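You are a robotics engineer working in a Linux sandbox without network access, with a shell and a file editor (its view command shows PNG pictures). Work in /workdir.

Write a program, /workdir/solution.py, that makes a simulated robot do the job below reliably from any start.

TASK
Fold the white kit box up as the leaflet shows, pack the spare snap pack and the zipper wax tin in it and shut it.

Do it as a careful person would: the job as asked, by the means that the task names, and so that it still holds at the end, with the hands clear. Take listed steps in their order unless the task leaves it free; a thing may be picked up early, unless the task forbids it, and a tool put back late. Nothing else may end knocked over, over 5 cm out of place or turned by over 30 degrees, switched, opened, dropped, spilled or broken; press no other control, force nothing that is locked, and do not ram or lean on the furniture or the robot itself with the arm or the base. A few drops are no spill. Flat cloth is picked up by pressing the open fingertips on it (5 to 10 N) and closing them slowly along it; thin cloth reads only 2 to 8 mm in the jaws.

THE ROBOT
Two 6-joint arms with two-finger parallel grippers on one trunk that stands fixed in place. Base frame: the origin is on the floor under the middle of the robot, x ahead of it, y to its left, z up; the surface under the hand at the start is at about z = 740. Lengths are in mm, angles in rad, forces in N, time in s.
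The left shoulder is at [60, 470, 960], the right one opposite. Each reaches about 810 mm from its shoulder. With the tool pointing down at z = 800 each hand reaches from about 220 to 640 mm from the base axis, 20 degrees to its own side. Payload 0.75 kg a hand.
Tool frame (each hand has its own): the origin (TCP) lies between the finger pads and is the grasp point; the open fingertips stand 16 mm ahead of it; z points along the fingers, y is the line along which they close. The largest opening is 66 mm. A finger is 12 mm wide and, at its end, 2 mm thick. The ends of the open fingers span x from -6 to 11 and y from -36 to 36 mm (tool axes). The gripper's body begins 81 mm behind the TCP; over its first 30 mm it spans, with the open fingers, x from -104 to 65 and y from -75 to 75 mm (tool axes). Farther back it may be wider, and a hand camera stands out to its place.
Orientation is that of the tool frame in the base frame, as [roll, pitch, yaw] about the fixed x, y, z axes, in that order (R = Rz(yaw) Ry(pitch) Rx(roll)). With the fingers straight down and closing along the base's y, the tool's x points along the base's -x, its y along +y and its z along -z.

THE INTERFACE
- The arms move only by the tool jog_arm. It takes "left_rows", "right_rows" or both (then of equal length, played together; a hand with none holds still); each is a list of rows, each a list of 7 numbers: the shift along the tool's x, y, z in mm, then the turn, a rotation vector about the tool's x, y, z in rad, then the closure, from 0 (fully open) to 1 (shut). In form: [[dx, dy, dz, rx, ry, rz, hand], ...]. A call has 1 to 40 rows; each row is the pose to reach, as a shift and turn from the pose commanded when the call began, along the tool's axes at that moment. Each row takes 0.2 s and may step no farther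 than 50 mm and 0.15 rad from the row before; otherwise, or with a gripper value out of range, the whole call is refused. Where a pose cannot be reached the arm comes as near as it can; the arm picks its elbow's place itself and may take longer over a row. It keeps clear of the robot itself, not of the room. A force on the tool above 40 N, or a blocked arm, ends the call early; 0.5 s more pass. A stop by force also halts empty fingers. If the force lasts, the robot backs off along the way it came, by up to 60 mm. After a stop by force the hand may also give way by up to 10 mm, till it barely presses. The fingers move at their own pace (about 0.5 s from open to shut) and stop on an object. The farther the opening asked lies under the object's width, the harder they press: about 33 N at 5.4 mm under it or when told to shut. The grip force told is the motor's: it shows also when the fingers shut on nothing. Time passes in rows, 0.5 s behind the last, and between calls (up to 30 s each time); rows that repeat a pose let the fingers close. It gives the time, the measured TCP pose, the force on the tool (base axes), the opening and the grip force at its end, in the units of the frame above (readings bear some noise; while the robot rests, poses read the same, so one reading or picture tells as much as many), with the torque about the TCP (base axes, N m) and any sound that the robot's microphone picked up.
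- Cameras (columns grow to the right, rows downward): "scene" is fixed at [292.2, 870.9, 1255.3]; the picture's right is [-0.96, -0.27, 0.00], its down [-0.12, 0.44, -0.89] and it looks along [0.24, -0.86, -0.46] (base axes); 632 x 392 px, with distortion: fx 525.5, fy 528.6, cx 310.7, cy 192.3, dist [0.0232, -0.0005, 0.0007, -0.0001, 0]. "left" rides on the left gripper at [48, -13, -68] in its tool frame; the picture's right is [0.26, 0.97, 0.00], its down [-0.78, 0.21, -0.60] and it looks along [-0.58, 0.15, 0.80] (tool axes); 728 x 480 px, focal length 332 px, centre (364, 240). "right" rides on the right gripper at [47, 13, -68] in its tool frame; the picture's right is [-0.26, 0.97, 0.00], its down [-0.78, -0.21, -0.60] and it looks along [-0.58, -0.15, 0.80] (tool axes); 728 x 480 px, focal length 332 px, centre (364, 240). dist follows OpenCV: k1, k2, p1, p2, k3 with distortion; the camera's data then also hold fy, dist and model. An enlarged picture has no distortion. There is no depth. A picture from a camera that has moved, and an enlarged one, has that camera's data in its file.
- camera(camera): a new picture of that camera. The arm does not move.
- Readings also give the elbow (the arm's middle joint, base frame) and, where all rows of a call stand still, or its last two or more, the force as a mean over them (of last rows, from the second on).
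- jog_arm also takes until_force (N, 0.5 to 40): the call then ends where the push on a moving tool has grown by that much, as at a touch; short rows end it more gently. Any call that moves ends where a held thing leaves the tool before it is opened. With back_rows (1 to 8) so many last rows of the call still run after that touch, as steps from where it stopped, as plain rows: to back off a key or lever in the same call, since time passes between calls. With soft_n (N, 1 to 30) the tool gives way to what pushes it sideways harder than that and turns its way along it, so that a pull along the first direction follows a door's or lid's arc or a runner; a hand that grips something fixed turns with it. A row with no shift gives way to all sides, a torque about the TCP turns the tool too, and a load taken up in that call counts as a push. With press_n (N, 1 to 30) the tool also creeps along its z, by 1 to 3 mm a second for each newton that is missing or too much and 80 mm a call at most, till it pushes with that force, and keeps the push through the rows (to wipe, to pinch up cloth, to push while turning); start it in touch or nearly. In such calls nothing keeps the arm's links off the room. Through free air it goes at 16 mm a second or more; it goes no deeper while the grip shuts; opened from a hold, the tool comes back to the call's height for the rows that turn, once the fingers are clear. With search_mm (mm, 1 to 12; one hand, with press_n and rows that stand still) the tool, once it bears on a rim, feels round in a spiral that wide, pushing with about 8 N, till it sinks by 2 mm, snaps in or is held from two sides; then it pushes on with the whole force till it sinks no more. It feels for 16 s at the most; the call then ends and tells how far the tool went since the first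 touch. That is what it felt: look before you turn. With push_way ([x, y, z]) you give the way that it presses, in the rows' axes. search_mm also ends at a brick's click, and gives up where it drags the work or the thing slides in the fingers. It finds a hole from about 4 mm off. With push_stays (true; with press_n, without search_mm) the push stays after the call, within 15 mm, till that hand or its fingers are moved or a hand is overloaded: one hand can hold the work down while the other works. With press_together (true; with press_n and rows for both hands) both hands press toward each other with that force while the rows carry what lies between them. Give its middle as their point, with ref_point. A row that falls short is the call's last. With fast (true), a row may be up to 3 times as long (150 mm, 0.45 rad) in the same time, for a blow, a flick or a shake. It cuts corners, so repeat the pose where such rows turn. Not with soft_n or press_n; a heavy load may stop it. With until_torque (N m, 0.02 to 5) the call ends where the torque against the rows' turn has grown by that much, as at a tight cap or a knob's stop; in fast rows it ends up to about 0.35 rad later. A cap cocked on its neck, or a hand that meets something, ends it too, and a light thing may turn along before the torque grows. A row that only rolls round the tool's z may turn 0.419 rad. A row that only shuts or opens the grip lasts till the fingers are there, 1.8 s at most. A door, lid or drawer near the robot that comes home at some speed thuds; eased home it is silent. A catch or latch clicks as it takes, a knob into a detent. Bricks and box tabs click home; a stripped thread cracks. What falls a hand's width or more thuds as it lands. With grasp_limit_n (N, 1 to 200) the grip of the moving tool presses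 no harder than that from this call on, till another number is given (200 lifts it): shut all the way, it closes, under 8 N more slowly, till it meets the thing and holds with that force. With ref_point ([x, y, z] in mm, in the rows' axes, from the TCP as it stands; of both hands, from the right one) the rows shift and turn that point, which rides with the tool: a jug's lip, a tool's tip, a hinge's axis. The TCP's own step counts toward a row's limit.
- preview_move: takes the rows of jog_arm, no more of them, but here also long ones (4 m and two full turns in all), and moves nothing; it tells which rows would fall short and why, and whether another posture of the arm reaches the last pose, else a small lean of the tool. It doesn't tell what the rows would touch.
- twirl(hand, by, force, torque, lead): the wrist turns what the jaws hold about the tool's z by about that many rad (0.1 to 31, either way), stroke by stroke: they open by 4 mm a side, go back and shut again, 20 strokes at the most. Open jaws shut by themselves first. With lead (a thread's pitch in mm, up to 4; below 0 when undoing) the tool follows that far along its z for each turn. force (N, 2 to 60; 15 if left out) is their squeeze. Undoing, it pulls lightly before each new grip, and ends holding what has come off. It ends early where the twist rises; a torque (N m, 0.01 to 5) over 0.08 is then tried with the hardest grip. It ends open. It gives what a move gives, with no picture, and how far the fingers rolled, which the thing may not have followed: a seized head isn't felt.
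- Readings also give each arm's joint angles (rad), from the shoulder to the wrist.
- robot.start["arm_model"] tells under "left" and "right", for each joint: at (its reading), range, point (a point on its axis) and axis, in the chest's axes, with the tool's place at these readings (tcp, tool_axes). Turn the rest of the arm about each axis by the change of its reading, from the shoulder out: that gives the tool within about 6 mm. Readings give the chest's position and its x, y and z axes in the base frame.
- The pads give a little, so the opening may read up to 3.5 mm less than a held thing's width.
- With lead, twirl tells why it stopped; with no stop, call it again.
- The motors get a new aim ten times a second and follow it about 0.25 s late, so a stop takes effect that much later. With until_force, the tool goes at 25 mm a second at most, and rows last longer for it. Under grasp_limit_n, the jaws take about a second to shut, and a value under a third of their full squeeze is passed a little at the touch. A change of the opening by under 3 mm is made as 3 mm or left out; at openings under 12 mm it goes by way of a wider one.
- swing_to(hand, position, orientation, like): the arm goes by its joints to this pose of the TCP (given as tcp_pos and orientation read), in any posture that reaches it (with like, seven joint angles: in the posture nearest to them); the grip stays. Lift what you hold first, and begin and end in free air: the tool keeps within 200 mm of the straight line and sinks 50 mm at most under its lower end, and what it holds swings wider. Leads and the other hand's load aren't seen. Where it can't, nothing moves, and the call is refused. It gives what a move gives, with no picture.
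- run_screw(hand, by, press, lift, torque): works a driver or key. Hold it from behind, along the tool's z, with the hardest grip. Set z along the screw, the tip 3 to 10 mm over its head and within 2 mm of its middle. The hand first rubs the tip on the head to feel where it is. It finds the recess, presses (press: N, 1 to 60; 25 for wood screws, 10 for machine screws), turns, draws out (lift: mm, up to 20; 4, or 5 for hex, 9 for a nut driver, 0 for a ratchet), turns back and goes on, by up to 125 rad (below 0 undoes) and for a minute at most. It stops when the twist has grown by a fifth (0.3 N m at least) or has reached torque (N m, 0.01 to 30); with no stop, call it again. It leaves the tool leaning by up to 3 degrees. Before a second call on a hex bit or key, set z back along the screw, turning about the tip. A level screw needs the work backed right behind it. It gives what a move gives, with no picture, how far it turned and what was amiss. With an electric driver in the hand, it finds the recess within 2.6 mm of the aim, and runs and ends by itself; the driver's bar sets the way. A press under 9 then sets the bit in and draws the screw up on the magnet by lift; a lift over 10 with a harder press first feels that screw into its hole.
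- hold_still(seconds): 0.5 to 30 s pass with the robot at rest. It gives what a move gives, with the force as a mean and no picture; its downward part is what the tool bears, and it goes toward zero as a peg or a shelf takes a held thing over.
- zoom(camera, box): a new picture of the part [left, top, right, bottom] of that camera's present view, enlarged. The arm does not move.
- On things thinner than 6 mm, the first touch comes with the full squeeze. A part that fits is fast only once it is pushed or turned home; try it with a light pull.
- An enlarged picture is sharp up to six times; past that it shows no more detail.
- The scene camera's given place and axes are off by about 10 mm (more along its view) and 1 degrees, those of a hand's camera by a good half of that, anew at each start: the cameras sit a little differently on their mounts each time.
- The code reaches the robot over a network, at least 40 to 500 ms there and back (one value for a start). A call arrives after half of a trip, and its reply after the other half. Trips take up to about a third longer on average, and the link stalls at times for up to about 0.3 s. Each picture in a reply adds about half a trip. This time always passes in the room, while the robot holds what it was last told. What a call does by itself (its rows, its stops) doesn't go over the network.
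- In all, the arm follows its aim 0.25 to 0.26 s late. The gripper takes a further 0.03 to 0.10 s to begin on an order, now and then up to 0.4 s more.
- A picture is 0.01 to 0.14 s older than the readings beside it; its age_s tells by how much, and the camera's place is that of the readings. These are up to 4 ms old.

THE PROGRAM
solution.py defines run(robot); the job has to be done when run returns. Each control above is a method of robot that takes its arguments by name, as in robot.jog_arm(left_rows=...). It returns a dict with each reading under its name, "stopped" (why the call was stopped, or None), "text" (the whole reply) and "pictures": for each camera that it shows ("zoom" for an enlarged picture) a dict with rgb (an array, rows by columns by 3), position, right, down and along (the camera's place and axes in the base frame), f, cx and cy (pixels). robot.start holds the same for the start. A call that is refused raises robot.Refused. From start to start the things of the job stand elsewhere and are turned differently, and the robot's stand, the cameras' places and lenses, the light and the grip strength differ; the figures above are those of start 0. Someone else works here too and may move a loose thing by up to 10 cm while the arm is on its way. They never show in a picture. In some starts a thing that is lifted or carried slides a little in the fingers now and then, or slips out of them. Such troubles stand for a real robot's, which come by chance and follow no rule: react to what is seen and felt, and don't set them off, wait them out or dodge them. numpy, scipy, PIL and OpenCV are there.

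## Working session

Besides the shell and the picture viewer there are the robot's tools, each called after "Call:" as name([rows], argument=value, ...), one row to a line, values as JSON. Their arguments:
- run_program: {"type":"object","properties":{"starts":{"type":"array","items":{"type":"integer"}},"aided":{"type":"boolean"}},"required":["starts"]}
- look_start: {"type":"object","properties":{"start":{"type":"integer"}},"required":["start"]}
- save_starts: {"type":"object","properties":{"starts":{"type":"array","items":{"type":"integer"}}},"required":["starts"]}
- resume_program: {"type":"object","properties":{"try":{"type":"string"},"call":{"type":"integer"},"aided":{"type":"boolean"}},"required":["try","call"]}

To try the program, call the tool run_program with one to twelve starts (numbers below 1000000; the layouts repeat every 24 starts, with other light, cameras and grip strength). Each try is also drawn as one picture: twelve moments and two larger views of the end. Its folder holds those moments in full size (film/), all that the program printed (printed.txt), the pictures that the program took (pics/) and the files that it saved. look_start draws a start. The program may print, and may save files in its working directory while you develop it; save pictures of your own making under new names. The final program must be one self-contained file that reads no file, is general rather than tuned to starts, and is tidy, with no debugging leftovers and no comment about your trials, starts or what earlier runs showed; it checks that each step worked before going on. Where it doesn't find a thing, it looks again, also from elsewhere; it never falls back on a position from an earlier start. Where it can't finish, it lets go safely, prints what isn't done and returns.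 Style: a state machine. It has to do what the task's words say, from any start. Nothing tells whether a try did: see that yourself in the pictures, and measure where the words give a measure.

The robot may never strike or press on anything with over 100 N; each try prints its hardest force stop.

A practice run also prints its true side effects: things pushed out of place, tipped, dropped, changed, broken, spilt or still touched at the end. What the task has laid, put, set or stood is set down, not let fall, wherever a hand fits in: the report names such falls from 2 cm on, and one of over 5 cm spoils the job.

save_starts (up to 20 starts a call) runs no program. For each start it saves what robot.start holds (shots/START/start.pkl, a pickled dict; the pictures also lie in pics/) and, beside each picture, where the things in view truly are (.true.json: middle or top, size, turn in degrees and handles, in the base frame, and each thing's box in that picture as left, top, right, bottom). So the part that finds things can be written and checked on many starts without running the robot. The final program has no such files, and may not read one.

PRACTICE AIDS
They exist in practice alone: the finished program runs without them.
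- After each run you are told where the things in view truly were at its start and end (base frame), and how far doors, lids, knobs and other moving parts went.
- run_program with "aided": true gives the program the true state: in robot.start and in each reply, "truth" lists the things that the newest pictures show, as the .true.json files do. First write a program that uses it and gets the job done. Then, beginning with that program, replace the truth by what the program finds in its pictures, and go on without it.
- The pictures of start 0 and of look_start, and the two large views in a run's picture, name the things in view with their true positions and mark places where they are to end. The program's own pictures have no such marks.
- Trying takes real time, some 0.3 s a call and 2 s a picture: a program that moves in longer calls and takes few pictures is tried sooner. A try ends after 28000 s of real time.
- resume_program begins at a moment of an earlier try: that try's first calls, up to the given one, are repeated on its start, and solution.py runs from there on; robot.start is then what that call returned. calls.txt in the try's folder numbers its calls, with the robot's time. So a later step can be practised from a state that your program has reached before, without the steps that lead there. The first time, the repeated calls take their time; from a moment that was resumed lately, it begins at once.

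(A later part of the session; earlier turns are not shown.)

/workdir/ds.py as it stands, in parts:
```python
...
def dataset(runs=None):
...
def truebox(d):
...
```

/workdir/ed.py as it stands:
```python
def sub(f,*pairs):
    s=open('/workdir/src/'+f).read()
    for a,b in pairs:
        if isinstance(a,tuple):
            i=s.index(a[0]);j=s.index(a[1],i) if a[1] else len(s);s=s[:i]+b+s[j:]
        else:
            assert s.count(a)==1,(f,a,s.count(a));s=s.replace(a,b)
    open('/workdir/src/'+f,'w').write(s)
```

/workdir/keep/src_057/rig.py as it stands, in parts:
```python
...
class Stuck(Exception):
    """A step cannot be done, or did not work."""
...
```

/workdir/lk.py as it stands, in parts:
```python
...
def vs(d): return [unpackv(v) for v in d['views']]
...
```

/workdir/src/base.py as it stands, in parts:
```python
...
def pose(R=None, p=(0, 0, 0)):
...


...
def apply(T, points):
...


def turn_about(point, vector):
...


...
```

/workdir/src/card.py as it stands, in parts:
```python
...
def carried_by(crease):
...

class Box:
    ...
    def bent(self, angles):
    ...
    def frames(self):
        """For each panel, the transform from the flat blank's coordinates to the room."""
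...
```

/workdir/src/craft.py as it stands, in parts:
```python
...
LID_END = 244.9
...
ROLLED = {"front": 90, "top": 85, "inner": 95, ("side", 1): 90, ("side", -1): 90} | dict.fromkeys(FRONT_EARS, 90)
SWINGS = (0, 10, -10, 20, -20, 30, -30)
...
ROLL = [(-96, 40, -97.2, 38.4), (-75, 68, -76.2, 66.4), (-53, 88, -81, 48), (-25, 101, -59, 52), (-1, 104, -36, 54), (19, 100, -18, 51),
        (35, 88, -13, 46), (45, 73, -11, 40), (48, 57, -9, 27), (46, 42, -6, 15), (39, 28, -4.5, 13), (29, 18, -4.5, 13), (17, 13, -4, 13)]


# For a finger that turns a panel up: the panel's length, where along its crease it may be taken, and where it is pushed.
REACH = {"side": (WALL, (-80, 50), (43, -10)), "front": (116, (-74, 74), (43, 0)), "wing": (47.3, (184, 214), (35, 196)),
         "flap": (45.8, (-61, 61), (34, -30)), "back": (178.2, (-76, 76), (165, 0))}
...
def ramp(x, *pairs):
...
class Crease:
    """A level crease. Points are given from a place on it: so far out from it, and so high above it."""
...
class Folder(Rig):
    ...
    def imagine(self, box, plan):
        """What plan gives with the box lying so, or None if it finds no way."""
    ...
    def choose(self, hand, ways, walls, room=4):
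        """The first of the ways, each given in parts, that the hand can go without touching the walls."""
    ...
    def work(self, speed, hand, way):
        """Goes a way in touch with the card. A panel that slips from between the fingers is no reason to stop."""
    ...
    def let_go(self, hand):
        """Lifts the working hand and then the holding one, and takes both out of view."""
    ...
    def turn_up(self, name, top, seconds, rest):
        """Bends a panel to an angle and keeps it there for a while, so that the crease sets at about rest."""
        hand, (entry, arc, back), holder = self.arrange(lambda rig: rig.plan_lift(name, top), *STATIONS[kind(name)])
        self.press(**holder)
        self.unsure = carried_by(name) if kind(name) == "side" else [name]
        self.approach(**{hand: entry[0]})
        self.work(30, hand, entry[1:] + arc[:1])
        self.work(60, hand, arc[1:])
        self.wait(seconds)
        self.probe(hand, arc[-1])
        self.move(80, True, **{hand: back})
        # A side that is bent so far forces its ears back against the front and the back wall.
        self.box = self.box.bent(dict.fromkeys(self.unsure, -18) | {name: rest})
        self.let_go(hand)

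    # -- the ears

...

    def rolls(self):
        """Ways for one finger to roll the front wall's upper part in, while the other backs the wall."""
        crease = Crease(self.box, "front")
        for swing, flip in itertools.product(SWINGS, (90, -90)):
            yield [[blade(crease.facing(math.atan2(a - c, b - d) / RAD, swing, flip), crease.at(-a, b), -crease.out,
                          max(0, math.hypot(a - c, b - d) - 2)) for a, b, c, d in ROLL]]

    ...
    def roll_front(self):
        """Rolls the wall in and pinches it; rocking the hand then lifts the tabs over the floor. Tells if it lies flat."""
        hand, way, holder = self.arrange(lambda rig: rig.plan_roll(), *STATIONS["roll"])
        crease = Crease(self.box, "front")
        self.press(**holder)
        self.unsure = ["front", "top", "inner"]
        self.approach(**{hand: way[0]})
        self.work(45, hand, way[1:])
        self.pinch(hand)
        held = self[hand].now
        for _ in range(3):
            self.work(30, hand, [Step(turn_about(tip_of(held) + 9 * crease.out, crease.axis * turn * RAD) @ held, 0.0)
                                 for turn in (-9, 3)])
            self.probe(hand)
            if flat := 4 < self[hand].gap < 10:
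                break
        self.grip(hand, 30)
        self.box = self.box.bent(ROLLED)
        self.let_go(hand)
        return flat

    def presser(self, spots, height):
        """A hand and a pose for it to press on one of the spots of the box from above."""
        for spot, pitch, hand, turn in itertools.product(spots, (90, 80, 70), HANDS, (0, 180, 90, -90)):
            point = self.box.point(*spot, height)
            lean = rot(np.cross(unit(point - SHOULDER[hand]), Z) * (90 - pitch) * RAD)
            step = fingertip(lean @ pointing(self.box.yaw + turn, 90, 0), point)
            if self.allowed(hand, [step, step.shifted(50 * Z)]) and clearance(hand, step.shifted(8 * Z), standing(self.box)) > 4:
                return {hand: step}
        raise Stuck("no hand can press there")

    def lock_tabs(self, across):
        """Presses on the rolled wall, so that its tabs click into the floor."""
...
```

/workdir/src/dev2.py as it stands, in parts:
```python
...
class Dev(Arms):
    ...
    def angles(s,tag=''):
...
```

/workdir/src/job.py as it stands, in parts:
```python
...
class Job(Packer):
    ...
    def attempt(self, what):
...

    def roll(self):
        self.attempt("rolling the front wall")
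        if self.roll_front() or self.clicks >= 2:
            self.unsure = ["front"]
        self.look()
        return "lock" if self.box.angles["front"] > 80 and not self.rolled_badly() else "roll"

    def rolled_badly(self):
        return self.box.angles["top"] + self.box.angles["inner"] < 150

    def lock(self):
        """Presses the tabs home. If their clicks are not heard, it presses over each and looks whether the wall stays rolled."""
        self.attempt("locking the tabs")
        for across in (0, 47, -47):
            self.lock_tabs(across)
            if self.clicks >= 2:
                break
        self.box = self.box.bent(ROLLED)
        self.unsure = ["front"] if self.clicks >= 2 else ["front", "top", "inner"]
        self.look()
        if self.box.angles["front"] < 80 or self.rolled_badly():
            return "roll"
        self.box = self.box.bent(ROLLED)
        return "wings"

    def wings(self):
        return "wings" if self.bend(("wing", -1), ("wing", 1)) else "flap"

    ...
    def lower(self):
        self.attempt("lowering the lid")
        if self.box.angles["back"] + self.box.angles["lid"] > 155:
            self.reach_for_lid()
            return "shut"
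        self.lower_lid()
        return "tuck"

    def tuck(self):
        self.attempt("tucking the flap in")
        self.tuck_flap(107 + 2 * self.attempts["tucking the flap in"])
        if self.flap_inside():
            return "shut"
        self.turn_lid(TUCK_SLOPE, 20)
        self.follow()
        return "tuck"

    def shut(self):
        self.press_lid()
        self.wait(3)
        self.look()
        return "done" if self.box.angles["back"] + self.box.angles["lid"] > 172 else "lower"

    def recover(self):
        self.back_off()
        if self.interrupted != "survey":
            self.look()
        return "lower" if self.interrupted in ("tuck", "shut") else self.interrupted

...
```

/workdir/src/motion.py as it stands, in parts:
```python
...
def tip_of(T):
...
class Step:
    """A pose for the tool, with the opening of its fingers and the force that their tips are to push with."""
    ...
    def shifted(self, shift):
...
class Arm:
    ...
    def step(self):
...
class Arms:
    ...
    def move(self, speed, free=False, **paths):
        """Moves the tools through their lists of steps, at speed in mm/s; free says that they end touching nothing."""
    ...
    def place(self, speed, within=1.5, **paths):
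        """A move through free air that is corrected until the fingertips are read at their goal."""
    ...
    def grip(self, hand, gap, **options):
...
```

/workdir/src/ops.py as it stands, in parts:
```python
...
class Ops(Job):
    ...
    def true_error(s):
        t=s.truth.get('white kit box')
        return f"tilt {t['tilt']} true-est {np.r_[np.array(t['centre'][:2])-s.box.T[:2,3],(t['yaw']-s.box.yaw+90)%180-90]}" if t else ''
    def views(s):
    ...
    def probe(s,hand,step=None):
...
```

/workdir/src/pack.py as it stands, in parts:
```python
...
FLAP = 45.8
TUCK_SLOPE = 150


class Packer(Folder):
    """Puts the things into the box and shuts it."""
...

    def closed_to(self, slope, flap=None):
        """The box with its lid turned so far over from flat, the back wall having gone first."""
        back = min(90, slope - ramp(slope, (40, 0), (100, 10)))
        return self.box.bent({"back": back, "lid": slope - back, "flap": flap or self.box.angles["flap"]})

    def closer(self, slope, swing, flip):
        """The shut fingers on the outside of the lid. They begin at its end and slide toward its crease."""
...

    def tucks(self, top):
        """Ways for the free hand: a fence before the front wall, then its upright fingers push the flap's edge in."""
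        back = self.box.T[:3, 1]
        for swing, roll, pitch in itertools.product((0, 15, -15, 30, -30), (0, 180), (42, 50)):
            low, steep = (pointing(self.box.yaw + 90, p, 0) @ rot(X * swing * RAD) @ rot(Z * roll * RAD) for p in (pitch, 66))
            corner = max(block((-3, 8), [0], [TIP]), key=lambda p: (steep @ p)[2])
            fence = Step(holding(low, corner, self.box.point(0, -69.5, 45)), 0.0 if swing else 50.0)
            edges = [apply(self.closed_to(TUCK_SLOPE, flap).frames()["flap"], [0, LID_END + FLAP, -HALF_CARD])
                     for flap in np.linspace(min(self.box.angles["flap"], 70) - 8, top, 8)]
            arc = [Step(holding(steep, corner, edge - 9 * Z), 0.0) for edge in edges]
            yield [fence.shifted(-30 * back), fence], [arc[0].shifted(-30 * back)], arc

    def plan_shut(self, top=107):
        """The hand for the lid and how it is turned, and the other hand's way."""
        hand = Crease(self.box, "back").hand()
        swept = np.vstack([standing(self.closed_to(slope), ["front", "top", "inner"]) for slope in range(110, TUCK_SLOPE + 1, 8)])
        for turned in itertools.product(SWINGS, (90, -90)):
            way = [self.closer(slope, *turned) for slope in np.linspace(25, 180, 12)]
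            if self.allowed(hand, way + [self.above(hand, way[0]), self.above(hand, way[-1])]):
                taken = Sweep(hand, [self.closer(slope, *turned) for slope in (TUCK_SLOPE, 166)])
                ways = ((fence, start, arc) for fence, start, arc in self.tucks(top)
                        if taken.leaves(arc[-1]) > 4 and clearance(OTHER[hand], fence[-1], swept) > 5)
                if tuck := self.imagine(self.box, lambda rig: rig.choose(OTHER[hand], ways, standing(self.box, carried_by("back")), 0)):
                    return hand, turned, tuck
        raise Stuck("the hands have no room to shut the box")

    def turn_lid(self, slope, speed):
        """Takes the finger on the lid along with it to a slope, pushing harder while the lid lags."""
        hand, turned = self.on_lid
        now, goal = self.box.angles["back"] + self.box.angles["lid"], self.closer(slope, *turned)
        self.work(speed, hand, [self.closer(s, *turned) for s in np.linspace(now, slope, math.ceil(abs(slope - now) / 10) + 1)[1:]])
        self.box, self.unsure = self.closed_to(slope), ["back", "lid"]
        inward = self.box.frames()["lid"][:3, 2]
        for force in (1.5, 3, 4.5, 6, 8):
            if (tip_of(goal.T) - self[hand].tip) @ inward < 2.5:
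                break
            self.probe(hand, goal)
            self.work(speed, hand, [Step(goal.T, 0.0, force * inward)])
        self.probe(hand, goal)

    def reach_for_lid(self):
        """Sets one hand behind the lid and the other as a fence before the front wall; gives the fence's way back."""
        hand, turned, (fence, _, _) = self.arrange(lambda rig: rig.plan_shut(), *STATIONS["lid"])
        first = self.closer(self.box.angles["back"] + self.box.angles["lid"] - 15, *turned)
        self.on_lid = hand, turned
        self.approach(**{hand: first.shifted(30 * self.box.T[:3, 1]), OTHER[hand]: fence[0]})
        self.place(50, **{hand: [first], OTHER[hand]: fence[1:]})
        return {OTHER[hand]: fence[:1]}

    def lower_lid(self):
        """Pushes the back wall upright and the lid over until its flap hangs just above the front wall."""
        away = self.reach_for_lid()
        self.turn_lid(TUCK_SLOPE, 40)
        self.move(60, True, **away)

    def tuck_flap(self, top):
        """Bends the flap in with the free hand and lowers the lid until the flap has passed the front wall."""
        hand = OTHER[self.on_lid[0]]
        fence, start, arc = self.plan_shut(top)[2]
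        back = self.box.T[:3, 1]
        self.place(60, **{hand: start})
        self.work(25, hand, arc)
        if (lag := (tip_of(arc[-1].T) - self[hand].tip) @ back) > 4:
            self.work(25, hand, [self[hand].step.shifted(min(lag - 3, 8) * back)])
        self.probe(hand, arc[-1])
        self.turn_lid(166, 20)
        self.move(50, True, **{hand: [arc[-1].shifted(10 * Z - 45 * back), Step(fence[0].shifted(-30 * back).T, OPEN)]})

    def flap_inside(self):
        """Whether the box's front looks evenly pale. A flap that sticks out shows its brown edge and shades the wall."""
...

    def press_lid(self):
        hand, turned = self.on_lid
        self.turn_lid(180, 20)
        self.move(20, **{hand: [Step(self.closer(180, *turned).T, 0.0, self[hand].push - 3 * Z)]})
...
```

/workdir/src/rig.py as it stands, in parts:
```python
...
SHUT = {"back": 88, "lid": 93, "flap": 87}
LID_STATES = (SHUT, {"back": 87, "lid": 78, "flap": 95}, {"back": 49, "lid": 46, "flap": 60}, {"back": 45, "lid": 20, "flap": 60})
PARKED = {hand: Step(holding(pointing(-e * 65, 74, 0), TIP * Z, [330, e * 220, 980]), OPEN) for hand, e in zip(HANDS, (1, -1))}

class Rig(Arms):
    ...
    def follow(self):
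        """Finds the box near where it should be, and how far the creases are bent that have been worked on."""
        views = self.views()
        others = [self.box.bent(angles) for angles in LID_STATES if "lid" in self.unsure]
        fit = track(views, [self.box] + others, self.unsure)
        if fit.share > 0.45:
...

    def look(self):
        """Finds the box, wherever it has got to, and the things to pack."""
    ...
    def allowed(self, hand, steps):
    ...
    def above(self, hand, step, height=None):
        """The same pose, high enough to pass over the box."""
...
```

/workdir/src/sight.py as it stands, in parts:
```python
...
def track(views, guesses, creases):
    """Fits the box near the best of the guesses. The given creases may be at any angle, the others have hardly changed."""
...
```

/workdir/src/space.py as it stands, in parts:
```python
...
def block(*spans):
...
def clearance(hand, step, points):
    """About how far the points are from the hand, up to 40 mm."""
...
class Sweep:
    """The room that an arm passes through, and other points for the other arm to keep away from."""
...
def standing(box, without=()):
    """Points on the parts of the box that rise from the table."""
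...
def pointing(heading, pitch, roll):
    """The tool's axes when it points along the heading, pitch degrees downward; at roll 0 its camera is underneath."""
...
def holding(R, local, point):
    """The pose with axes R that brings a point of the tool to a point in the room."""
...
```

```bash
cd /workdir; for d in runs/059_* runs/06[01]_*; do f=$d/log.txt; [ -f $f ] || f=$d/printed.txt; if grep -q "tucking" $f; then echo "== $d"; awk '/lowering the lid 1/{p=1} /lowering the lid 2/{p=0} p' $f | grep -E 'probe|!|look|inside|tuck' | sed -E 's/true-est//; s/err None//; s/look #[0-9]+ t=[0-9]+/LOOK/; s/est:.*//; s/ +/ /g; s/(s|e|w)[-+]+=[0-9]+ //g; s/front=[0-9]+ top=[0-9]+ inner=[0-9]+//; s/gap 0.0//; s/probe//; s/#== state.*//' | cut -c1-120; fi; done
```

```text
== runs/059_start5
   back=84 lid=4 flap=58 tilt 0 [-4.5 -0.6 -0.3]  F [-3.3 5.8 2. ] err [ 0.7 2.2 -0.8]
   back=90 lid=27 flap=58 tilt 0 [-4.5 -0.6 -0.3]  F [-4.3 6.1 4.6] err [1.1 1.6 2.4]
   back=90 lid=56 flap=58 tilt 0 [-4.5 -0.6 -0.3]  F [-4.5 7.9 3.4] err [1.3 0.7 3.2]

#-- tucking the flap in 1 call 491
LOOK  back=90 lid=56 flap=58 fit 0.63 moved [-1.1 0.8 -0. ] tilt 0 [-3.4 -1.4 -0.3] items None None
   back=90 lid=57 flap=96 tilt 0 [-3.4 -1.4 -0.3]  F [ -8. -11.7 2.2] err [ 1.3 -7.2 -3.8]
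   back=88 lid=76 flap=98 tilt 0 [-3.4 -0.4 0.7]  F [-3.8 6.8 4.2] err [1.1 1.5 1.6]
LOOK  back=88 lid=76 flap=97 fit 0.70 moved [-0.3 0.9 0.7] tilt 0 [-3.2 -1.3 -0. ] items None None
   back=88 lid=89 flap=90 tilt 0 [-3.2 -1.3 -0. ]  F [-3.5 5.7 5.9] err [1.2 0.1 3.4]
   back=88 lid=94 flap=86 tilt 0 [-4.2 -0.3 -0. ]  F [-3.2 4.7 4.8] 
LOOK  back=88 lid=95 flap=85 fit 0.71 moved [ 0.4 0.1 -0.1] tilt 0 [-4.6 -0.4 0.1] items None None
== runs/060_start17
   back=90 lid=54 flap=59 tilt 0 [-4.1 -1.4 1.7]  F [-4.6 6.1 4.6] err [-2.1 -2. 4.5]

#-- tucking the flap in 1 call 518
   back=90 lid=55 flap=97 tilt 0 [-3.1 -1.4 2.7]  F [ -9.1 -11. 4.3] err [ 5.5 -4. -2.8]
   back=87 lid=73 flap=102 tilt 0 [-0.1 -4.4 2.7]  F [-5. 6.9 8. ] err [ 1. -3.1 11.2]
LOOK  back=86 lid=76 flap=95 
In state tuck: the box has slid away.
#-- getting on in state tuck 1 call 530
LOOK  back=87 lid=81 flap=94 
LOOK  back=87 lid=81 flap=94 
LOOK  back=87 lid=81 flap=94 
LOOK  back=87 lid=81 flap=94 
LOOK  back=87 lid=81 flap=94 
LOOK  back=87 lid=81 flap=94 
LOOK  back=87 lid=81 flap=94 
LOOK  back=87 lid=81 flap=94 
LOOK  back=87 lid=81 flap=94 
LOOK  back=87 lid=81 flap=94 
LOOK  back=87 lid=81 flap=94 
LOOK  back=87 lid=81 flap=94 
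LOOK  back=87 lid=81 flap=94 
LOOK  back=87 lid=81 flap=94 
LOOK  back=87 lid=81 flap=94 
LOOK  back=87 lid=81 flap=94 
LOOK  back=87 lid=81 flap=94 
LOOK  back=87 lid=81 flap=94 
LOOK  back=87 lid=81 flap=94 
LOOK  back=87 lid=81 flap=94 
LOOK  back=87 lid=81 flap=94 
LOOK  back=87 lid=81 flap=94 
LOOK  back=87 lid=81 flap=94 
LOOK  back=87 lid=81 flap=94 
LOOK  back=87 lid=81 flap=94 
LOOK  back=87 lid=81 flap=94 
LOOK  back=87 lid=81 flap=94 
LOOK  back=87 lid=81 flap=94 
LOOK  back=87 lid=81 flap=94 
LOOK  back=87 lid=81 flap=94 
LOOK  back=87 lid=81 flap=94 
LOOK  back=87 lid=81 flap=94 
LOOK  back=87 lid=81 flap=94 
LOOK  back=87 lid=81 flap=94 
LOOK  back=87 lid=81 flap=94 
LOOK  back=87 lid=81 flap=94 
LOOK  back=87 lid=81 flap=94 
LOOK  back=87 lid=81 flap=94 
LOOK  back=87 lid=81 flap=94 
LOOK  back=87 lid=81 flap=94 
LOOK  back=87 lid=81 flap=94 
LOOK  back=87 lid=81 flap=94 
LOOK  back=87 lid=81 flap=94 
LOOK  back=87 lid=81 flap=94 
LOOK  back=87 lid=81 flap=94 
LOOK  back=87 lid=81 flap=94 
LOOK  back=87 lid=81 flap=94 
LOOK  back=87 lid=81 flap=94 
LOOK  back=87 lid=81 flap=94 
LOOK  back=87 lid=81 flap=94 
LOOK  back=87 lid=81 flap=94 
LOOK  back=87 lid=81 flap=94 
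LOOK  back=87 lid=81 flap=94 
LOOK  back=87 lid=81 flap=94 
== runs/060_start20
   back=90 lid=55 flap=53 tilt 0 [-1.3 -0.6 -0.1]  F [-6.4 8. 3.4] err [2.2 0. 4. ]

#-- tucking the flap in 1 call 536
   back=90 lid=56 flap=96 tilt 0 [-0.3 -0.6 -0.1]  F [-0.6 -3.6 0.1] err [ 3.3 -5.5 -1.5]
   back=91 lid=63 flap=104 tilt 0 [ 2.7 -3.6 -0.1]  F [-6. 10.7 8.5] err [ 5.3 -1.3 11.7]
LOOK  back=89 lid=72 flap=58 
In state tuck: the box has slid away.
#-- getting on in state tuck 1 call 548
LOOK  back=49 lid=44 flap=58 
LOOK  back=49 lid=44 flap=58 
LOOK  back=49 lid=44 flap=58 
LOOK  back=49 lid=44 flap=58 
LOOK  back=49 lid=44 flap=58 
LOOK  back=49 lid=44 flap=58 
LOOK  back=49 lid=44 flap=58 
LOOK  back=49 lid=44 flap=58 
LOOK  back=49 lid=44 flap=58 
LOOK  back=49 lid=44 flap=58 
LOOK  back=49 lid=44 flap=58 
LOOK  back=49 lid=44 flap=58 
LOOK  back=49 lid=44 flap=58 
LOOK  back=49 lid=44 flap=58 
LOOK  back=49 lid=44 flap=58 
LOOK  back=49 lid=44 flap=58 
LOOK  back=49 lid=44 flap=58 
LOOK  back=49 lid=44 flap=58 
LOOK  back=49 lid=44 flap=58 
LOOK  back=49 lid=44 flap=58 
LOOK  back=49 lid=44 flap=58 
LOOK  back=49 lid=44 flap=58 
LOOK  back=49 lid=44 flap=58 
LOOK  back=49 lid=44 flap=58 
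LOOK  back=49 lid=44 flap=58 
LOOK  back=49 lid=44 flap=58 
LOOK  back=49 lid=44 flap=58 
LOOK  back=49 lid=44 flap=58 
LOOK  back=49 lid=44 flap=58 
LOOK  back=49 lid=44 flap=58 
LOOK  back=49 lid=44 flap=58 
LOOK  back=49 lid=44 flap=58 
LOOK  back=49 lid=44 flap=58 
LOOK  back=49 lid=44 flap=58 
LOOK  back=49 lid=44 flap=58 
LOOK  back=49 lid=44 flap=58 
LOOK  back=49 lid=44 flap=58 
LOOK  back=49 lid=44 flap=58 
LOOK  back=49 lid=44 flap=58 
LOOK  back=49 lid=44 flap=58 
LOOK  back=49 lid=44 flap=58 
LOOK  back=49 lid=44 flap=58 
LOOK  back=49 lid=44 flap=58 
LOOK  back=49 lid=44 flap=58 
LOOK  back=49 lid=44 flap=58 
LOOK  back=49 lid=44 flap=58 
LOOK  back=49 lid=44 flap=58 
LOOK  back=49 lid=44 flap=58 
LOOK  back=49 lid=44 flap=58 
LOOK  back=49 lid=44 flap=58 
LOOK  back=49 lid=44 flap=58 
LOOK  back=49 lid=44 flap=58 
LOOK  back=49 lid=44 flap=58 
LOOK  back=49 lid=44 flap=58 
== runs/060_start6
   back=90 lid=58 flap=56 tilt 0 [ 1.9 -4.2 -0.1]  F [-5.3 6.9 4. ] err [-1.8 -0.3 -0.4]

#-- tucking the flap in 1 call 824
   back=90 lid=60 flap=104 tilt 0 [ 1.9 -4.2 -0.1]  F [-3.3 -6.7 2.3] err [ 2.6 -1.5 -1. ]
   back=87 lid=80 flap=103 tilt 0 [ 1.9 -4.2 -0.1]  F [-6.9 7.8 4.5] err [-2.8 0.8 -1.7]
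LOOK  back=87 lid=80 flap=95 
In state tuck: the box has slid away.
#-- getting on in state tuck 1 call 834
LOOK  back=87 lid=86 flap=92 
LOOK  back=87 lid=86 flap=92 
LOOK  back=87 lid=86 flap=92 
LOOK  back=87 lid=86 flap=92 
LOOK  back=87 lid=86 flap=92 
LOOK  back=87 lid=86 flap=92 
LOOK  back=87 lid=86 flap=92 
LOOK  back=87 lid=86 flap=92 
LOOK  back=87 lid=86 flap=92 
LOOK  back=87 lid=86 flap=92 
LOOK  back=87 lid=86 flap=92 
LOOK  back=87 lid=86 flap=92 
LOOK  back=87 lid=86 flap=92 
LOOK  back=87 lid=86 flap=92 
LOOK  back=87 lid=86 flap=92 
LOOK  back=87 lid=86 flap=92 
LOOK  back=87 lid=86 flap=92 
LOOK  back=87 lid=86 flap=92 
LOOK  back=87 lid=86 flap=92 
LOOK  back=87 lid=86 flap=92 
LOOK  back=87 lid=86 flap=92 
LOOK  back=87 lid=86 flap=92 
LOOK  back=87 lid=86 flap=92 
LOOK  back=87 lid=86 flap=92 
LOOK  back=87 lid=86 flap=92 
LOOK  back=87 lid=86 flap=92 
LOOK  back=87 lid=86 flap=92 
== runs/061_start28
   back=90 lid=57 flap=58 tilt 0 [ 1.1 -0.5 -0.3]  F [-4.2 6.7 4.1] err [-1.5 -1.3 1.7]

#-- tucking the flap in 1 call 555
   back=90 lid=57 flap=102 tilt 0 [ 2.1 -0.5 0.7]  F [-7.2 -8.9 2.2] err [ 3.6 -4.1 -0.4]
   back=87 lid=80 flap=103 tilt 0 [2.1 0.5 0.7]  F [-4.5 7.6 4.7] err [-1.1 0.3 -1.3]
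 flap inside True  back=87 lid=81 flap=95 w+=96
   back=88 lid=92 flap=88 tilt 0 [ 2.1 -0.5 0.7]  F [-3.5 6.2 4.9] err [-0.7 -1.1 1.3]
   back=88 lid=95 flap=84 tilt 0 [1.1 2.5 0.7]  F [ 3.7 -6.1 6.1] 
LOOK  back=88 lid=95 flap=85 
== runs/061_start32
   back=90 lid=57 flap=58 tilt 0 [1.1 0.4 0.3]  F [-4.9 6. 4.2] err [-0.7 0.8 1.8]

#-- tucking the flap in 1 call 551
   back=90 lid=59 flap=106 tilt 0 [ 1.1 -0.6 0.3]  F [-7.6 -7.2 1.9] err [ 3. -2.1 -0.1]
   back=87 lid=80 flap=106 tilt 0 [ 2.1 -1.6 0.3]  F [-4.7 8.7 5.3] err [-1.4 0.9 -1.4]
 flap inside True  back=87 lid=81 flap=95 w+=95
   back=88 lid=93 flap=87 tilt 0 [ 2.1 -1.6 0.3]  F [-4.3 6.6 4.9] err [-1.2 -0.6 0.1]
   back=88 lid=95 flap=84 tilt 0 [ 1.1 -0.6 0.3]  F [ 6.1 -7.8 7.9] 
LOOK  back=88 lid=95 flap=85 
== runs/061_start34
   back=90 lid=58 flap=54 tilt 0 [ 4.5 -1.7 -0.3]  F [-5.8 7.8 3.8] err [ 1. -0.4 0.6]

#-- tucking the flap in 1 call 529
   back=90 lid=61 flap=102 tilt 0 [ 4.5 -0.7 0.7]  F [-6.1 -8.1 1.4] err [ 4.1 -1.2 -0.6]
   back=87 lid=83 flap=94 tilt 0 [4.5 0.3 0.7]  F [-6.5 7.7 3.4] err [ 0.7 0.4 -4.2]
 flap inside True  back=87 lid=83 flap=94 w+=95
   back=88 lid=92 flap=88 tilt 0 [4.5 0.3 0.7]  F [-5.2 6.1 5.6] err [ 0.7 -1.3 -0.3]
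   back=88 lid=95 flap=84 tilt 0 [2.5 2.3 0.7]  F [ 3.9 -2.7 8.6] 
LOOK  back=88 lid=95 flap=85 
== runs/061_start42
   back=90 lid=58 flap=57 tilt 0 [-2.5 2.9 -0.2]  F [-5.8 6.6 2.8] err [-0.8 -0.7 1.4]

#-- tucking the flap in 1 call 523
   back=91 lid=58 flap=91 tilt 0 [-1.5 2.9 0.8]  F [-10.2 -12.3 5.8] err [ 8.1 -7.9 -4.7]
   back=91 lid=66 flap=98 tilt 0 [0.5 0.9 1.8]  F [-8.3 10.7 8.7] err [ 1.9 -1.1 8.5]
   back=91 lid=66 flap=99 tilt 0 [0.5 0.9 1.8]  F [ 1.6 4.8 16.2] err [ 2.2 -1.3 8.4]
   back=90 lid=67 flap=98 tilt 0 [0.5 0.9 1.8]  F [-3.3 8. 9.8] err [ 1.9 -0.9 8.6]
   back=91 lid=67 flap=99 tilt 0 [0.5 0.9 1.8]  F [-0.1 7.1 12.2] err [ 2. -1.1 8.5]
   back=90 lid=67 flap=98 tilt 0 [0.5 0.9 1.8]  F [ 8.1 -1.9 16.9] err [ 1.9 -0.7 8.5]
   back=89 lid=68 flap=97 tilt 0 [0.5 0.9 1.8]  F [ 4.3 2.5 19. ] err [1.3 0.5 8.2]
 flap inside True  back=88 lid=69 flap=94 e++=95
   back=91 lid=67 flap=95 tilt 0 [ 5.5 -6.1 2.8]  F [-5.5 7.9 15.5] err [ 5.2 -6.1 23. ]
   back=88 lid=70 flap=92 tilt 0 [ 5.5 -6.1 2.8]  F [-0.9 1.1 21. ] err [ 4.4 -4.2 22.8]
   back=86 lid=72 flap=89 tilt 0 [ 5.5 -6.1 2.8]  F [-5.2 8.2 20.1] err [ 3.7 -2.5 22.5]
   back=87 lid=87 flap=38 tilt 0 [ 2.5 -3.1 2.8]  F [-0.8 0.5 5.7] err [ 2.2 -1. 12.2]
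   back=88 lid=88 flap=30 tilt 0 [ 2.5 -3.1 2.8]  F [-3.6 6.6 12. ] err [1.1 0.3 4. ]
   back=87 lid=89 flap=20 tilt 0 [ 2.5 -2.1 2.8]  F [ 9.2 -8.4 14. ] err [1. 0.6 2.8]
   back=88 lid=90 flap=11 tilt 0 [ 1.5 -2.1 2.8]  F [ 10.3 -10.7 15.6] 
LOOK  back=52 lid=55 flap=26 
== runs/061_start44
   back=90 lid=56 flap=59 tilt 0 [-1.4 -0.3 -0.2]  F [-5.4 7.5 3.6] err [-0.6 1. 1.8]

#-- tucking the flap in 1 call 548
   back=90 lid=56 flap=96 tilt 0 [-0.4 -0.3 -0.2]  F [-6.5 -9.4 3.1] err [ 5.1 -6.5 -2.1]
   back=91 lid=59 flap=102 tilt 0 [ 3.6 -4.3 0.8]  F [-10.8 17.2 14.8] err [ 3.2 1. 14.1]
   back=91 lid=59 flap=103 tilt 0 [ 4.6 -4.3 0.8]  F [-7.2 15.4 15.6] err [ 3.6 0.6 14.1]
   back=87 lid=82 flap=94 tilt 0 [ 0.6 -1.3 1.8]  F [-2.8 6.4 3.4] err [-1.9 1.3 -2. ]
 flap inside True  back=87 lid=83 flap=94 w+=100
   back=88 lid=91 flap=89 tilt 0 [ 1.6 -2.3 0.8]  F [-6.5 6.1 3.7] err [-1.1 -0.2 1.9]
   back=88 lid=94 flap=86 tilt 0 [ 0.6 -1.3 0.8]  F [-4.8 5.5 5.4] 
LOOK  back=88 lid=95 flap=85 
== runs/061_start45
   back=90 lid=57 flap=58 tilt 0 [ 1.3 -3.8 -0.1]  F [-7.2 7.9 4.5] err [-0.1 -0.5 2.6]

#-- tucking the flap in 1 call 518
   back=90 lid=59 flap=105 tilt 0 [ 1.3 -3.8 -1.1]  F [-6.4 -7.1 1.7] err [-0.4 -3.1 -0.1]
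   back=87 lid=79 flap=105 tilt 0 [ 2.3 -4.8 -1.1]  F [-6.7 7.6 4.9] err [-1.2 -0.3 1. ]
 flap inside True  back=87 lid=79 flap=95 w+=98
   back=88 lid=91 flap=89 tilt 0 [ 2.3 -4.8 -1.1]  F [-5.2 6.5 4.5] err [-0.7 -2. 2.7]
   back=88 lid=92 flap=88 tilt 0 [ 2.3 -4.8 -1.1]  F [-5.3 4.8 3.7] err [-0.8 -1.8 1.2]
   back=88 lid=95 flap=84 tilt 0 [ 1.3 -3.8 -1.1]  F [ 4.9 -7.8 7.6] 
LOOK  back=88 lid=95 flap=85 
```

```bash
cd /workdir; cp -r src keep/src_061; cat > e.py <<'EOF'
from ed import sub
sub('pack.py',
('TUCK_SLOPE = 150\n','''TUCK_SLOPE = 150
# While the lid goes down with the flap held in: its slope, how much the flap is eased, and how far from its crease it is held.
TUCKING = [(154, 0, 34), (158, 0, 32), (162, 5, 27), (166, 12, 20)]
'''),
(('    def tucks(self, top):','    def reach_for_lid'),'''    def tucks(self, top):
        """Ways for the free hand: a fence before the front wall, then a fingertip that bends the flap in and goes down with it."""
        back = self.box.T[:3, 1]
        stages = [(TUCK_SLOPE - 2, flap, ramp(flap, (55, 35), (110, 31))) for flap in np.linspace(45, top, 8)]
        stages += [(slope, top - eased, radius) for slope, eased, radius in TUCKING]
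        for swing, roll, pitch in itertools.product((0, 15, -15, 30, -30), (0, 180), (42, 50)):
            low, steep = (pointing(self.box.yaw + 90, p, 0) @ rot(X * swing * RAD) @ rot(Z * roll * RAD) for p in (pitch, 66))
            corner = max(block((-3, 8), [0], [TIP]), key=lambda p: (steep @ p)[2])
            fence = Step(holding(low, corner, self.box.point(0, -69.5, 45)), 0.0 if swing else 50.0)
            way = []
            for slope, flap, radius in stages:
                point = apply(self.closed_to(slope, flap).frames()["flap"], [0, LID_END + radius, -HALF_CARD])
                way.append(Step(holding(steep, corner, point), 0.0, back * ramp(flap, (60, 0), (110, 2))))
            yield [fence.shifted(-30 * back), fence], [way[0].shifted(15 * Z - 40 * back), way[0].shifted(12 * Z)], way[:8], way[8:]

    def plan_tuck(self, hand, turned, top):
        """The free hand's way, clear of the hand on the lid."""
        swept = np.vstack([standing(self.closed_to(slope), ["front", "top", "inner"]) for slope in range(110, TUCK_SLOPE + 1, 8)])
        taken = Sweep(hand, [self.closer(slope, *turned) for slope in (TUCK_SLOPE, 166)])
        ways = ((fence, start, arc, down) for fence, start, arc, down in self.tucks(top)
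                if min(map(taken.leaves, [arc[-1], down[1]])) > 3 and clearance(OTHER[hand], fence[-1], swept) > 5)
        return self.choose(OTHER[hand], ways, standing(self.box, carried_by("back")), 0)

    def plan_shut(self):
        """The hand for the lid and how it is turned, and the other hand's way to its place as a fence."""
        hand = Crease(self.box, "back").hand()
        for turned in itertools.product(SWINGS, (90, -90)):
            way = [self.closer(slope, *turned) for slope in np.linspace(25, 180, 12)]
            if self.allowed(hand, way + [self.above(hand, way[0]), self.above(hand, way[-1])]):
                if tuck := self.imagine(self.box, lambda rig: rig.plan_tuck(hand, turned, 115)):
                    return hand, turned, tuck[0]
        raise Stuck("the hands have no room to shut the box")

    def insist(self, hand, goal, way, forces):
        """Pushes harder while the fingertip stays behind its goal; gives how far behind it is in the end."""
        for force in forces:
            if (tip_of(goal.T) - self[hand].tip) @ way > 2.5:
                self.probe(hand, goal)
                self.work(20, hand, [Step(goal.T, 0.0, force * way)])
        self.probe(hand, goal)
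        return (tip_of(goal.T) - self[hand].tip) @ way

    def turn_lid(self, slopes, speed, most, **along):
        """Takes the finger on the lid through the slopes, pushing with most N at most; tells whether the lid came along."""
        hand, turned = self.on_lid
        way = [self.closer(slope, *turned) for slope in slopes]
        if not self.move(speed, **{hand: way}, **along):
            raise Stuck("a finger was stopped")
        self.box, self.unsure = self.closed_to(slopes[-1]), ["back", "lid"]
        return self.insist(hand, way[-1], self.box.frames()["lid"][:3, 2], np.arange(1.5, most + 1, 1.5)) < 5

'''),
('hand, turned, (fence, _, _) = self.arrange','hand, turned, fence = self.arrange'),
('self.closer(self.box.angles["back"] + self.box.angles["lid"] - 15, *turned)','self.closer(self.slope() - 15, *turned)'),
('''    def closed_to(''','''    def slope(self):
        return self.box.angles["back"] + self.box.angles["lid"]

    def closed_to('''),
('self.turn_lid(TUCK_SLOPE, 40)','self.turn_lid(np.linspace(self.slope(), TUCK_SLOPE, 12)[1:], 40, 7.5)'),
(('    def tuck_flap','    def flap_inside'),'''    def tuck_flap(self, top):
        """Bends the flap in with the free hand and lowers the lid with it; tells whether the lid went down freely."""
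        hand, back = OTHER[self.on_lid[0]], self.box.T[:3, 1]
        fence, start, arc, down = self.plan_tuck(*self.on_lid, top)
        self.place(60, **{hand: start})
        self.work(25, hand, arc)
        self.insist(hand, arc[-1], back, (3, 4, 5))
        down = [Step(step.T, 0.0, self[hand].push) for step in down]
        free = self.turn_lid([slope for slope, _, _ in TUCKING], 20, 4.5, **{hand: down})
        self.move(50, True, **{hand: [down[-1].shifted(10 * Z - 45 * back), Step(fence[0].shifted(-30 * back).T, OPEN)]})
        return free

'''),
('self.turn_lid(180, 20)','self.turn_lid([173, 180], 20, 7.5)'),
)
sub('job.py',
('if self.box.angles["back"] + self.box.angles["lid"] > 155:','if self.slope() > 159:'),
(('        self.tuck_flap(107','    def shut'),'''        if self.tuck_flap(107 + 4 * self.attempts["tucking the flap in"]) and self.flap_inside():
            return "shut"
        self.turn_lid([158, TUCK_SLOPE], 20, 0)
        self.follow()
        return "shut" if self.slope() > 161 else "tuck"

'''),
('self.box.angles["back"] + self.box.angles["lid"] > 172','self.slope() > 172'),
)
sub('craft.py',
('''(29, 18, -4.5, 13), (17, 13, -4, 13)]
''','''(29, 18, -4.5, 13), (17, 13, -4, 13)]
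# The same for a wall that has been rolled before and has sprung back into a hook.
ROLL_AGAIN = [(-52, 76, -92, 21), (-14, 84, -54, 29), (13, 90, -25, 36), (34, 88, -8, 42), (42, 72, -4, 38), (44, 57, -4, 27),
              (42, 42, -4, 16)] + ROLL[-3:]
'''),
('''        crease = Crease(self.box, "front")
        for swing, flip in itertools.product(SWINGS, (90, -90)):''','''        crease, places = Crease(self.box, "front"), ROLL_AGAIN if self.curl() > 45 else ROLL
        for swing, flip in itertools.product(SWINGS, (90, -90)):'''),
('for a, b, c, d in ROLL]]','for a, b, c, d in places]]'),
('''    def rolls(self):''','''    def curl(self):
        return self.box.angles["top"] + self.box.angles["inner"]

    def rolls(self):'''),
(('        held = self[hand].now\n','        self.grip(hand, 30)'),'''        held, flat, self.clicks = self[hand].now, 0, 0
        for _ in range(7):
            self.work(30, hand, [Step(turn_about(tip_of(held) + 9 * crease.out, crease.axis * turn * RAD) @ held, 0.0, -push * Z)
                                 for turn, push in ((-9, 0), (3, 4 * flat))])
            self.probe(hand)
            flat += 4 < self[hand].gap < 10
            if self.clicks >= 2 or flat == 3:
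                break
'''),
('''lifts the tabs over the floor. Tells if it lies flat."""''','''lifts the tabs over the floor and works them into it."""'''),
('''        self.let_go(hand)
        return flat
''','''        self.let_go(hand)
'''),
('HANDS, (0, 180, 90, -90)):','HANDS, (90, -90, 0, 180)):'),
)
sub('rig.py',
('''PARKED = {hand''','''# How a front wall that has been rolled may stand if it has sprung back.
ROLL_STATES = [{"front": front, "top": 35, "inner": inner} for front in (35, 50) for inner in (55, 75)]
PARKED = {hand'''),
('''        others = [self.box.bent(angles) for angles in LID_STATES if "lid" in self.unsure]
''','''        others = [self.box.bent(angles) for angles in LID_STATES * ("lid" in self.unsure) + ROLL_STATES * ("inner" in self.unsure)]
'''),
('LID_STATES = (SHUT,','LID_STATES = [SHUT,'),('"lid": 20, "flap": 60})','"lid": 20, "flap": 60}]'),
)
sub('job.py',
(('    def roll(self):','    def wings'),'''    def roll(self):
        self.attempt("rolling the front wall")
        self.roll_front()
        return "lock" if self.stays_rolled() else "roll"

    def stays_rolled(self):
        self.box = self.box.bent(ROLLED)
        self.unsure = ["front"] if self.clicks >= 2 else ["front", "top", "inner"]
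        self.look()
        if rolled := self.box.angles["front"] > 80 and self.curl() > 150:
            self.box = self.box.bent(ROLLED)
        return rolled

    def lock(self):
        """Presses the tabs home. If their clicks are not heard, it presses over each and looks whether the wall stays rolled."""
        self.attempt("locking the tabs")
        for across in (0, 47, -47):
            self.lock_tabs(across)
            if self.clicks >= 2:
                break
        return "wings" if self.stays_rolled() else "roll"

'''),
('return "lower" if self.interrupted in ("tuck", "shut") else self.interrupted','return "lower" if self.interrupted in ("tuck", "shut") else self.interrupted'),
)
EOF
python e.py; grep -n "lock_tabs" -A8 src/craft.py | tail -9; cat mockall.sh; cat solution.py; cat ds.py; sed -n 1,40p t23.py
```

```text
313:    def lock_tabs(self, across):
314-        """Presses on the rolled wall, so that its tabs click into the floor."""
315-        goal = self.presser([(across, -62.5)], WALL + 3)
316-        self.press(14, **goal)
317-        self.wait(0.5)
318-        self.release(*goal)
319-        self.park(*goal)
#!/bin/bash
# mockall.sh starts...
cd /workdir; printf '%s\n' "$@" | xargs -P2 -I{} sh -c 'python mock.py {} > /tmp/mock_{}.txt 2>&1'; for n in "$@"; do sed 's/#//g; s/\. */ /g' /tmp/mock_$n.txt | cut -c1-${W:-700}; done
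import sys; sys.path.insert(0,'/workdir/src')
from ops import *
def run(robot):
    go(robot)
from lk import *
def dataset(runs=None):
    L=[]
    for r in runs or sorted(x.split('/')[-2] for x in glob.glob('/workdir/runs/0[56]*/looks.pkl')):
        prev=None
        for d in looks(r):
            key=(tuple(round(v/4) for v in d['true'].values()),tuple(np.round(np.array(d['truth']['centre'])/3)) if d['truth'] else 0)
            if key!=prev and d['truth'] and d['truth']['tilt']<3 and 'views' in d: L.append(d)
            prev=key
    return L
def truebox(d):
    t=d['truth'];b=d['box'];yaw=b.yaw+(t['yaw']-b.yaw+90)%180-90
    if math.dist(t['centre'][:2],b.T[:2,3])>12 or abs(yaw-b.yaw)>4: return Box.at(*t['centre'][:2],yaw,b.angles|d['true'])
    return Box(b.T,b.angles|d['true'])
from ds import *
import multiprocessing as mp
REST={'side':87.5,'front':45,'wing':97,'flap':60,'back':40,'ear':92}
def one(a):
    d,mode=a
    V=vs(d);t=truebox(d);cr=list(d['creases']);A=dict(t.angles)
    if A['inner']>80: A|={'top':85,'inner':95}
    if cr and kind(cr[0])=='side': s=cr[0][1];cr=[cr[0],('ear',s,1),('ear',s,-1)];A|={cr[0]:87.5,cr[1]:-18,cr[2]:-18}
    elif cr and kind(cr[0])=='ear': cr=[cr[0],('side',cr[0][1])];A|={cr[0]:92,cr[1]:86}
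    elif 'top' in cr or cr==['front'] and A['inner']>80: cr=['front','top','inner'];A['front']=90
    elif 'lid' in cr or cr==['flap'] and A['lid']>20: cr=['back','lid','flap'];A|={'back':88,'lid':93,'flap':87}
    elif cr: A[cr[0]]=REST[kind(cr[0])]
    if mode and cr: A|={c:0 for c in cr if kind(c)==kind(cr[0]) or kind(cr[0])=='side' or c in('top','inner')}
    b=Box(t.T@pose(rot(Z*.02),[4,-4,0]),A);G=[b]
    if 'lid' in cr: G+=[b.bent({'back':49,'lid':46,'flap':60}),b.bent({'lid':78,'flap':95})]
    t0=time.time();f=track(V,G,cr);e=offset(f.box.T,t.T)[[0,1,5]]/[1,1,RAD]
    bad={c:(round(f.box.angles[c]),round(t.angles[c])) for c in CREASES if abs(f.box.angles[c]-t.angles[c])>(4 if c not in('top','inner') else 16)}
    return f.share,time.time()-t0,f"{d['run'][1:]} {d['n']} {[short(c) for c in cr]} share {f.share:.2f} d {e} "+' '.join(f"{short(c)} {a}/{b}" for c,(a,b) in bad.items()) if bad or f.share<.65 else None
if __name__=='__main__':
    L=[d for d in dataset(sys.argv[2:]) if d['creases'] and not(d['run'].startswith('058') and 'lid' in d['creases'])];print(len(L));S=[]
    with mp.Pool(2) as p:
        for s,t,l in p.imap(one,[(d,int(sys.argv[1])) for d in L]):
            S.append((s,t))
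            if l: print(l)
    print(np.mean(S,0).round(2).tolist())
```

```bash
cd /workdir; python - <<'EOF'
from ed import sub
sub('rig.py',('for inner in (55, 75)]\n','for inner in (55, 75)]\nROLL_STATES.append({"front": 90, "top": 85, "inner": 95})\n'),('may stand if it has sprung back.','may stand: sprung back, or upright.'))
EOF
cat > t27.py <<'EOF'
from ds import *
import multiprocessing as mp
def one(d):
    V=vs(d);t=truebox(d);A=dict(t.angles)|ROLLED;cr=['front','top','inner']
    b=Box(t.T@pose(rot(Z*.02),[4,-4,0]),A);t0=time.time()
    f=track(V,[b]+[b.bent(a) for a in ROLL_STATES],cr)
    return f"{d['run']} {d['n']} share {f.share:.2f} {time.time()-t0:.0f}s "+' '.join(f"{c} {f.box.angles[c]:.0f}/{t.angles[c]:.0f}" for c in cr)
if __name__=='__main__':
    L=[d for d in dataset(['061_start35','061_start40','061_start28','061_start42','061_start45','060_start9']) if d['true']['inner']>20 and d['true']['wing',-1]<20 and ('front' in d['creases'] or d['true']['front']<80)]
    with mp.Pool(2) as p:
        for l in p.imap(one,L): print(l)
EOF
python t27.py; W=330 ./mockall.sh 18 20 4 | tail -c 1500
```

```text
061_start35 303 share 0.89 9s front 90/90 top 85/70 inner 95/108
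061_start35 332 share 0.86 8s front 53/51 top 49/52 inner 65/63
061_start35 364 share 0.87 8s front 50/49 top 48/53 inner 67/63
061_start35 385 share 0.79 8s front 52/51 top 36/53 inner 63/54
061_start35 403 share 0.84 7s front 53/52 top 32/53 inner 51/30
061_start35 433 share 0.87 7s front 44/43 top 36/53 inner 56/40
061_start35 453 share 0.79 7s front 54/52 top 34/53 inner 54/36
061_start40 330 share 0.79 7s front 50/50 top 35/27 inner 56/67
061_start40 363 share 0.82 8s front 41/41 top 33/24 inner 54/63
061_start40 394 share 0.83 8s front 50/50 top 37/27 inner 57/67
061_start40 429 share 0.80 8s front 48/48 top 37/27 inner 56/67
061_start40 446 share 0.83 8s front 17/17 top 24/20 inner 62/65
061_start40 472 share 0.78 8s front 31/29 top 36/27 inner 56/67
061_start40 494 share 0.76 8s front 42/41 top 27/27 inner 67/67
061_start40 515 share 0.73 8s front 50/49 top 36/27 inner 58/67
061_start28 331 share 0.90 9s front 90/90 top 85/80 inner 95/99
061_start28 346 share 0.89 9s front 90/90 top 85/88 inner 95/92
061_start42 298 share 0.83 9s front 90/90 top 85/80 inner 95/100
061_start42 312 share 0.83 9s front 90/90 top 85/81 inner 95/98
061_start45 295 share 0.76 9s front 89/90 top 88/80 inner 95/99
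061_start45 308 share 0.83 9s front 89/90 top 85/88 inner 95/91
060_start9 302 share 0.86 9s front 89/90 top 85/79 inner 95/100
060_start9 316 share 0.86 8s front 89/90 top 85/90 inner 95/89
060_start9 330 share 0.83 9s front 90/90 top 85/91 inner 95/89
060_start9 355 share 0.88 9s front 89/90 top 85/89 inner 95/90
060_start9 380 share 0.81 9s front 89/90 top 85/91 inner 95/88
060_start9 407 share 0.81 9s front 89/90 top 85/89 inner 95/90
slide [346 5  50 ] -90 carry [346 5  50 ] -90 carry [350 6  20 ] -8 carry [474 7   0 ] 90 carry [416 8 -50 ] 20 fetch spare snap pack WARN call 317 {'right back': 23} ['fetch', 'fetch', 'approach', 'travel', 'move'] END done 18 ok 359 calls 825 s; cpu 12
slide [359 1  50 ] -90 carry [363 1  20 ] -8 carry [487 2   0 ] 90 carry [429 2 -50 ] 20 END done 20 ok 340 calls 785 s; cpu 12
slide [308 8  50 ] -90 carry [313 20 ] -8 carry [437 2   0 ] 90 carry [379 6 -50 ] 20 fetch spare snap pack END done 4 ok 351 calls 823 s; cpu 14
```

```bash
cd /workdir; sed -n 1,30p runs/061_start40/log.txt | cut -c1-200; grep -n "stopped" runs/061_start40/calls.txt | head -3; sed -n 1,14p runs/061_start28/log.txt | cut -c1-200; grep -h "hardest" runs/06[01]_*/*.txt | head; ls runs/061_start40; sed -n 36,44p runs/061_start40/calls.txt | cut -c1-200
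```

```text
#-- finding the box 1 call 0
misfits [0.1 1.5 2.  2.4 1.5 1.2 1.9 1.4 1.3 2.4 1.3] room -0.3 256 347
look #38 t=89  est:  fit 0.96 moved [0.7 0.7 0. ] tilt 0 true-est [ 3.2 -0.3  0.4]
    items [ 3. -1.] [ 3. -1.]
#== state sides call 38
#-- folding ('side', -1) 1 call 38
#slide [308.4  50. ] -90
    confirm 499 0.9 [-0.7 -0.8 -0. ]
  ! 46 ['stopped in row 30 (right hand): the force on the tool passed its limit at 40 N (the readings are from after the stop); the commanded pose is now the measured on']
look #53 t=118  est:  fit 0.06 moved [0. 0. 0.] tilt 0 true-est [ -4.1  48.  -41.3]
look #58 t=118  est:  fit 0.99 moved [-0.8 -0.5 -0. ] tilt 0 true-est [3.9 0.8 0.1]
    items [ 3. -1.] [ 3. -1.]
#slide [308.4  50. ] -90
    confirm 392 0.96 [1.2 1.3 0. ]
look #73 t=145  est:  fit 0.94 moved [-0.   8.1 -5.3] tilt 0 true-est [2.  0.8 0.3]
    items [ 3. -1.] [ 3. -1.]
#slide [308.4  50. ] -90
    confirm 414 0.94 [-1.8  0.7 -0.2]
look #88 t=162  est:  fit 0.93 moved [ 1.7  4.1 -2.1] tilt 0 true-est [ 1.3 -0.2  0.5]
    items [ 3. -1.] [ 3. -1.]
  holder right [ 20. -10.] pitch 50
    confirm 354 0.95 [-2.1  0.3 -0.2]
    probe s-=156 e--=-63 e-+=-63 tilt 0 true-est [ 12.3 -13.2  -8.5] gap 66.0 F [-7.6 11.  10.4] err [-0.7 -0.1 -2.3]
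look #116 t=227 s-=91 e--=-32 e-+=-32 est: s-=91 e--=-32 e-+=-33 fit 0.92 moved [  5.4 -11.2  -8.7] tilt 0 true-est [ 2.9 -1.   0.3]
    items [ 3. -1.] [ 3. -1.]
#== state sides call 116
#-- folding ('side', 1) 1 call 116
#carry [308.4  50. ] -90
    confirm 452 0.87 [ 0.8 -0.4  0.1]
look #133 t=256 s-=89 e--=-32 e-+=-32 est:  fit 0.94 moved [-0.1 -1.9 -0.2] tilt 0 true-est [2.4 0.8 0.2]
#-- finding the box 1 call 0
misfits [0.1 0.7 0.9 1.5 0.8 1.2 1.2 1.4 1.1 0.7 0.7] room -0.4 261 345
look #35 t=68  est:  fit 0.92 moved [-0.4  0.4  0.1] tilt 0 true-est [0.5 2.3 0.1]
    items [3. 3.] [-0.  4.]
#== state sides call 35
#-- folding ('side', -1) 1 call 35
#slide [313.1  50. ] -90
    confirm 449 0.89 [ 0.4 -0.4 -0.2]
look #51 t=102  est:  fit 0.03 moved [0. 0. 0.] tilt 0 true-est [ 75.   74.  -72.1]
look #56 t=102  est:  fit 0.90 moved [-1.6  1.5  0.3] tilt 0 true-est [1.7 1.8 0.3]
    items [ 8. -6.] [-0.  4.]
#slide [313.1  50. ] -90
    confirm 489 0.83 [ 1.7  0.1 -0.2]
look #71 t=127  est:  fit 0.13 moved [0. 0. 0.] tilt 0 true-est [ 20.   44.8 -14.9]
calls.txt
film
film.png
log.txt
looks.pkl
pics
printed.txt
solution.py
state_116.pkl
state_159.pkl
state_185.pkl
state_210.pkl
state_238.pkl
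state_263.pkl
state_303.pkl
state_330.pkl
state_363.pkl
state_38.pkl
state_394.pkl
state_429.pkl
state_472.pkl
state_494.pkl
state_515.pkl
36 91.6 s zoom
37 91.7 s camera
38 91.8 s camera
39 93.9 s jog_arm
40 99.1 s jog_arm
41 99.1 s zoom
42 100.2 s jog_arm
43 101.0 s jog_arm
44 101.9 s jog_arm
```

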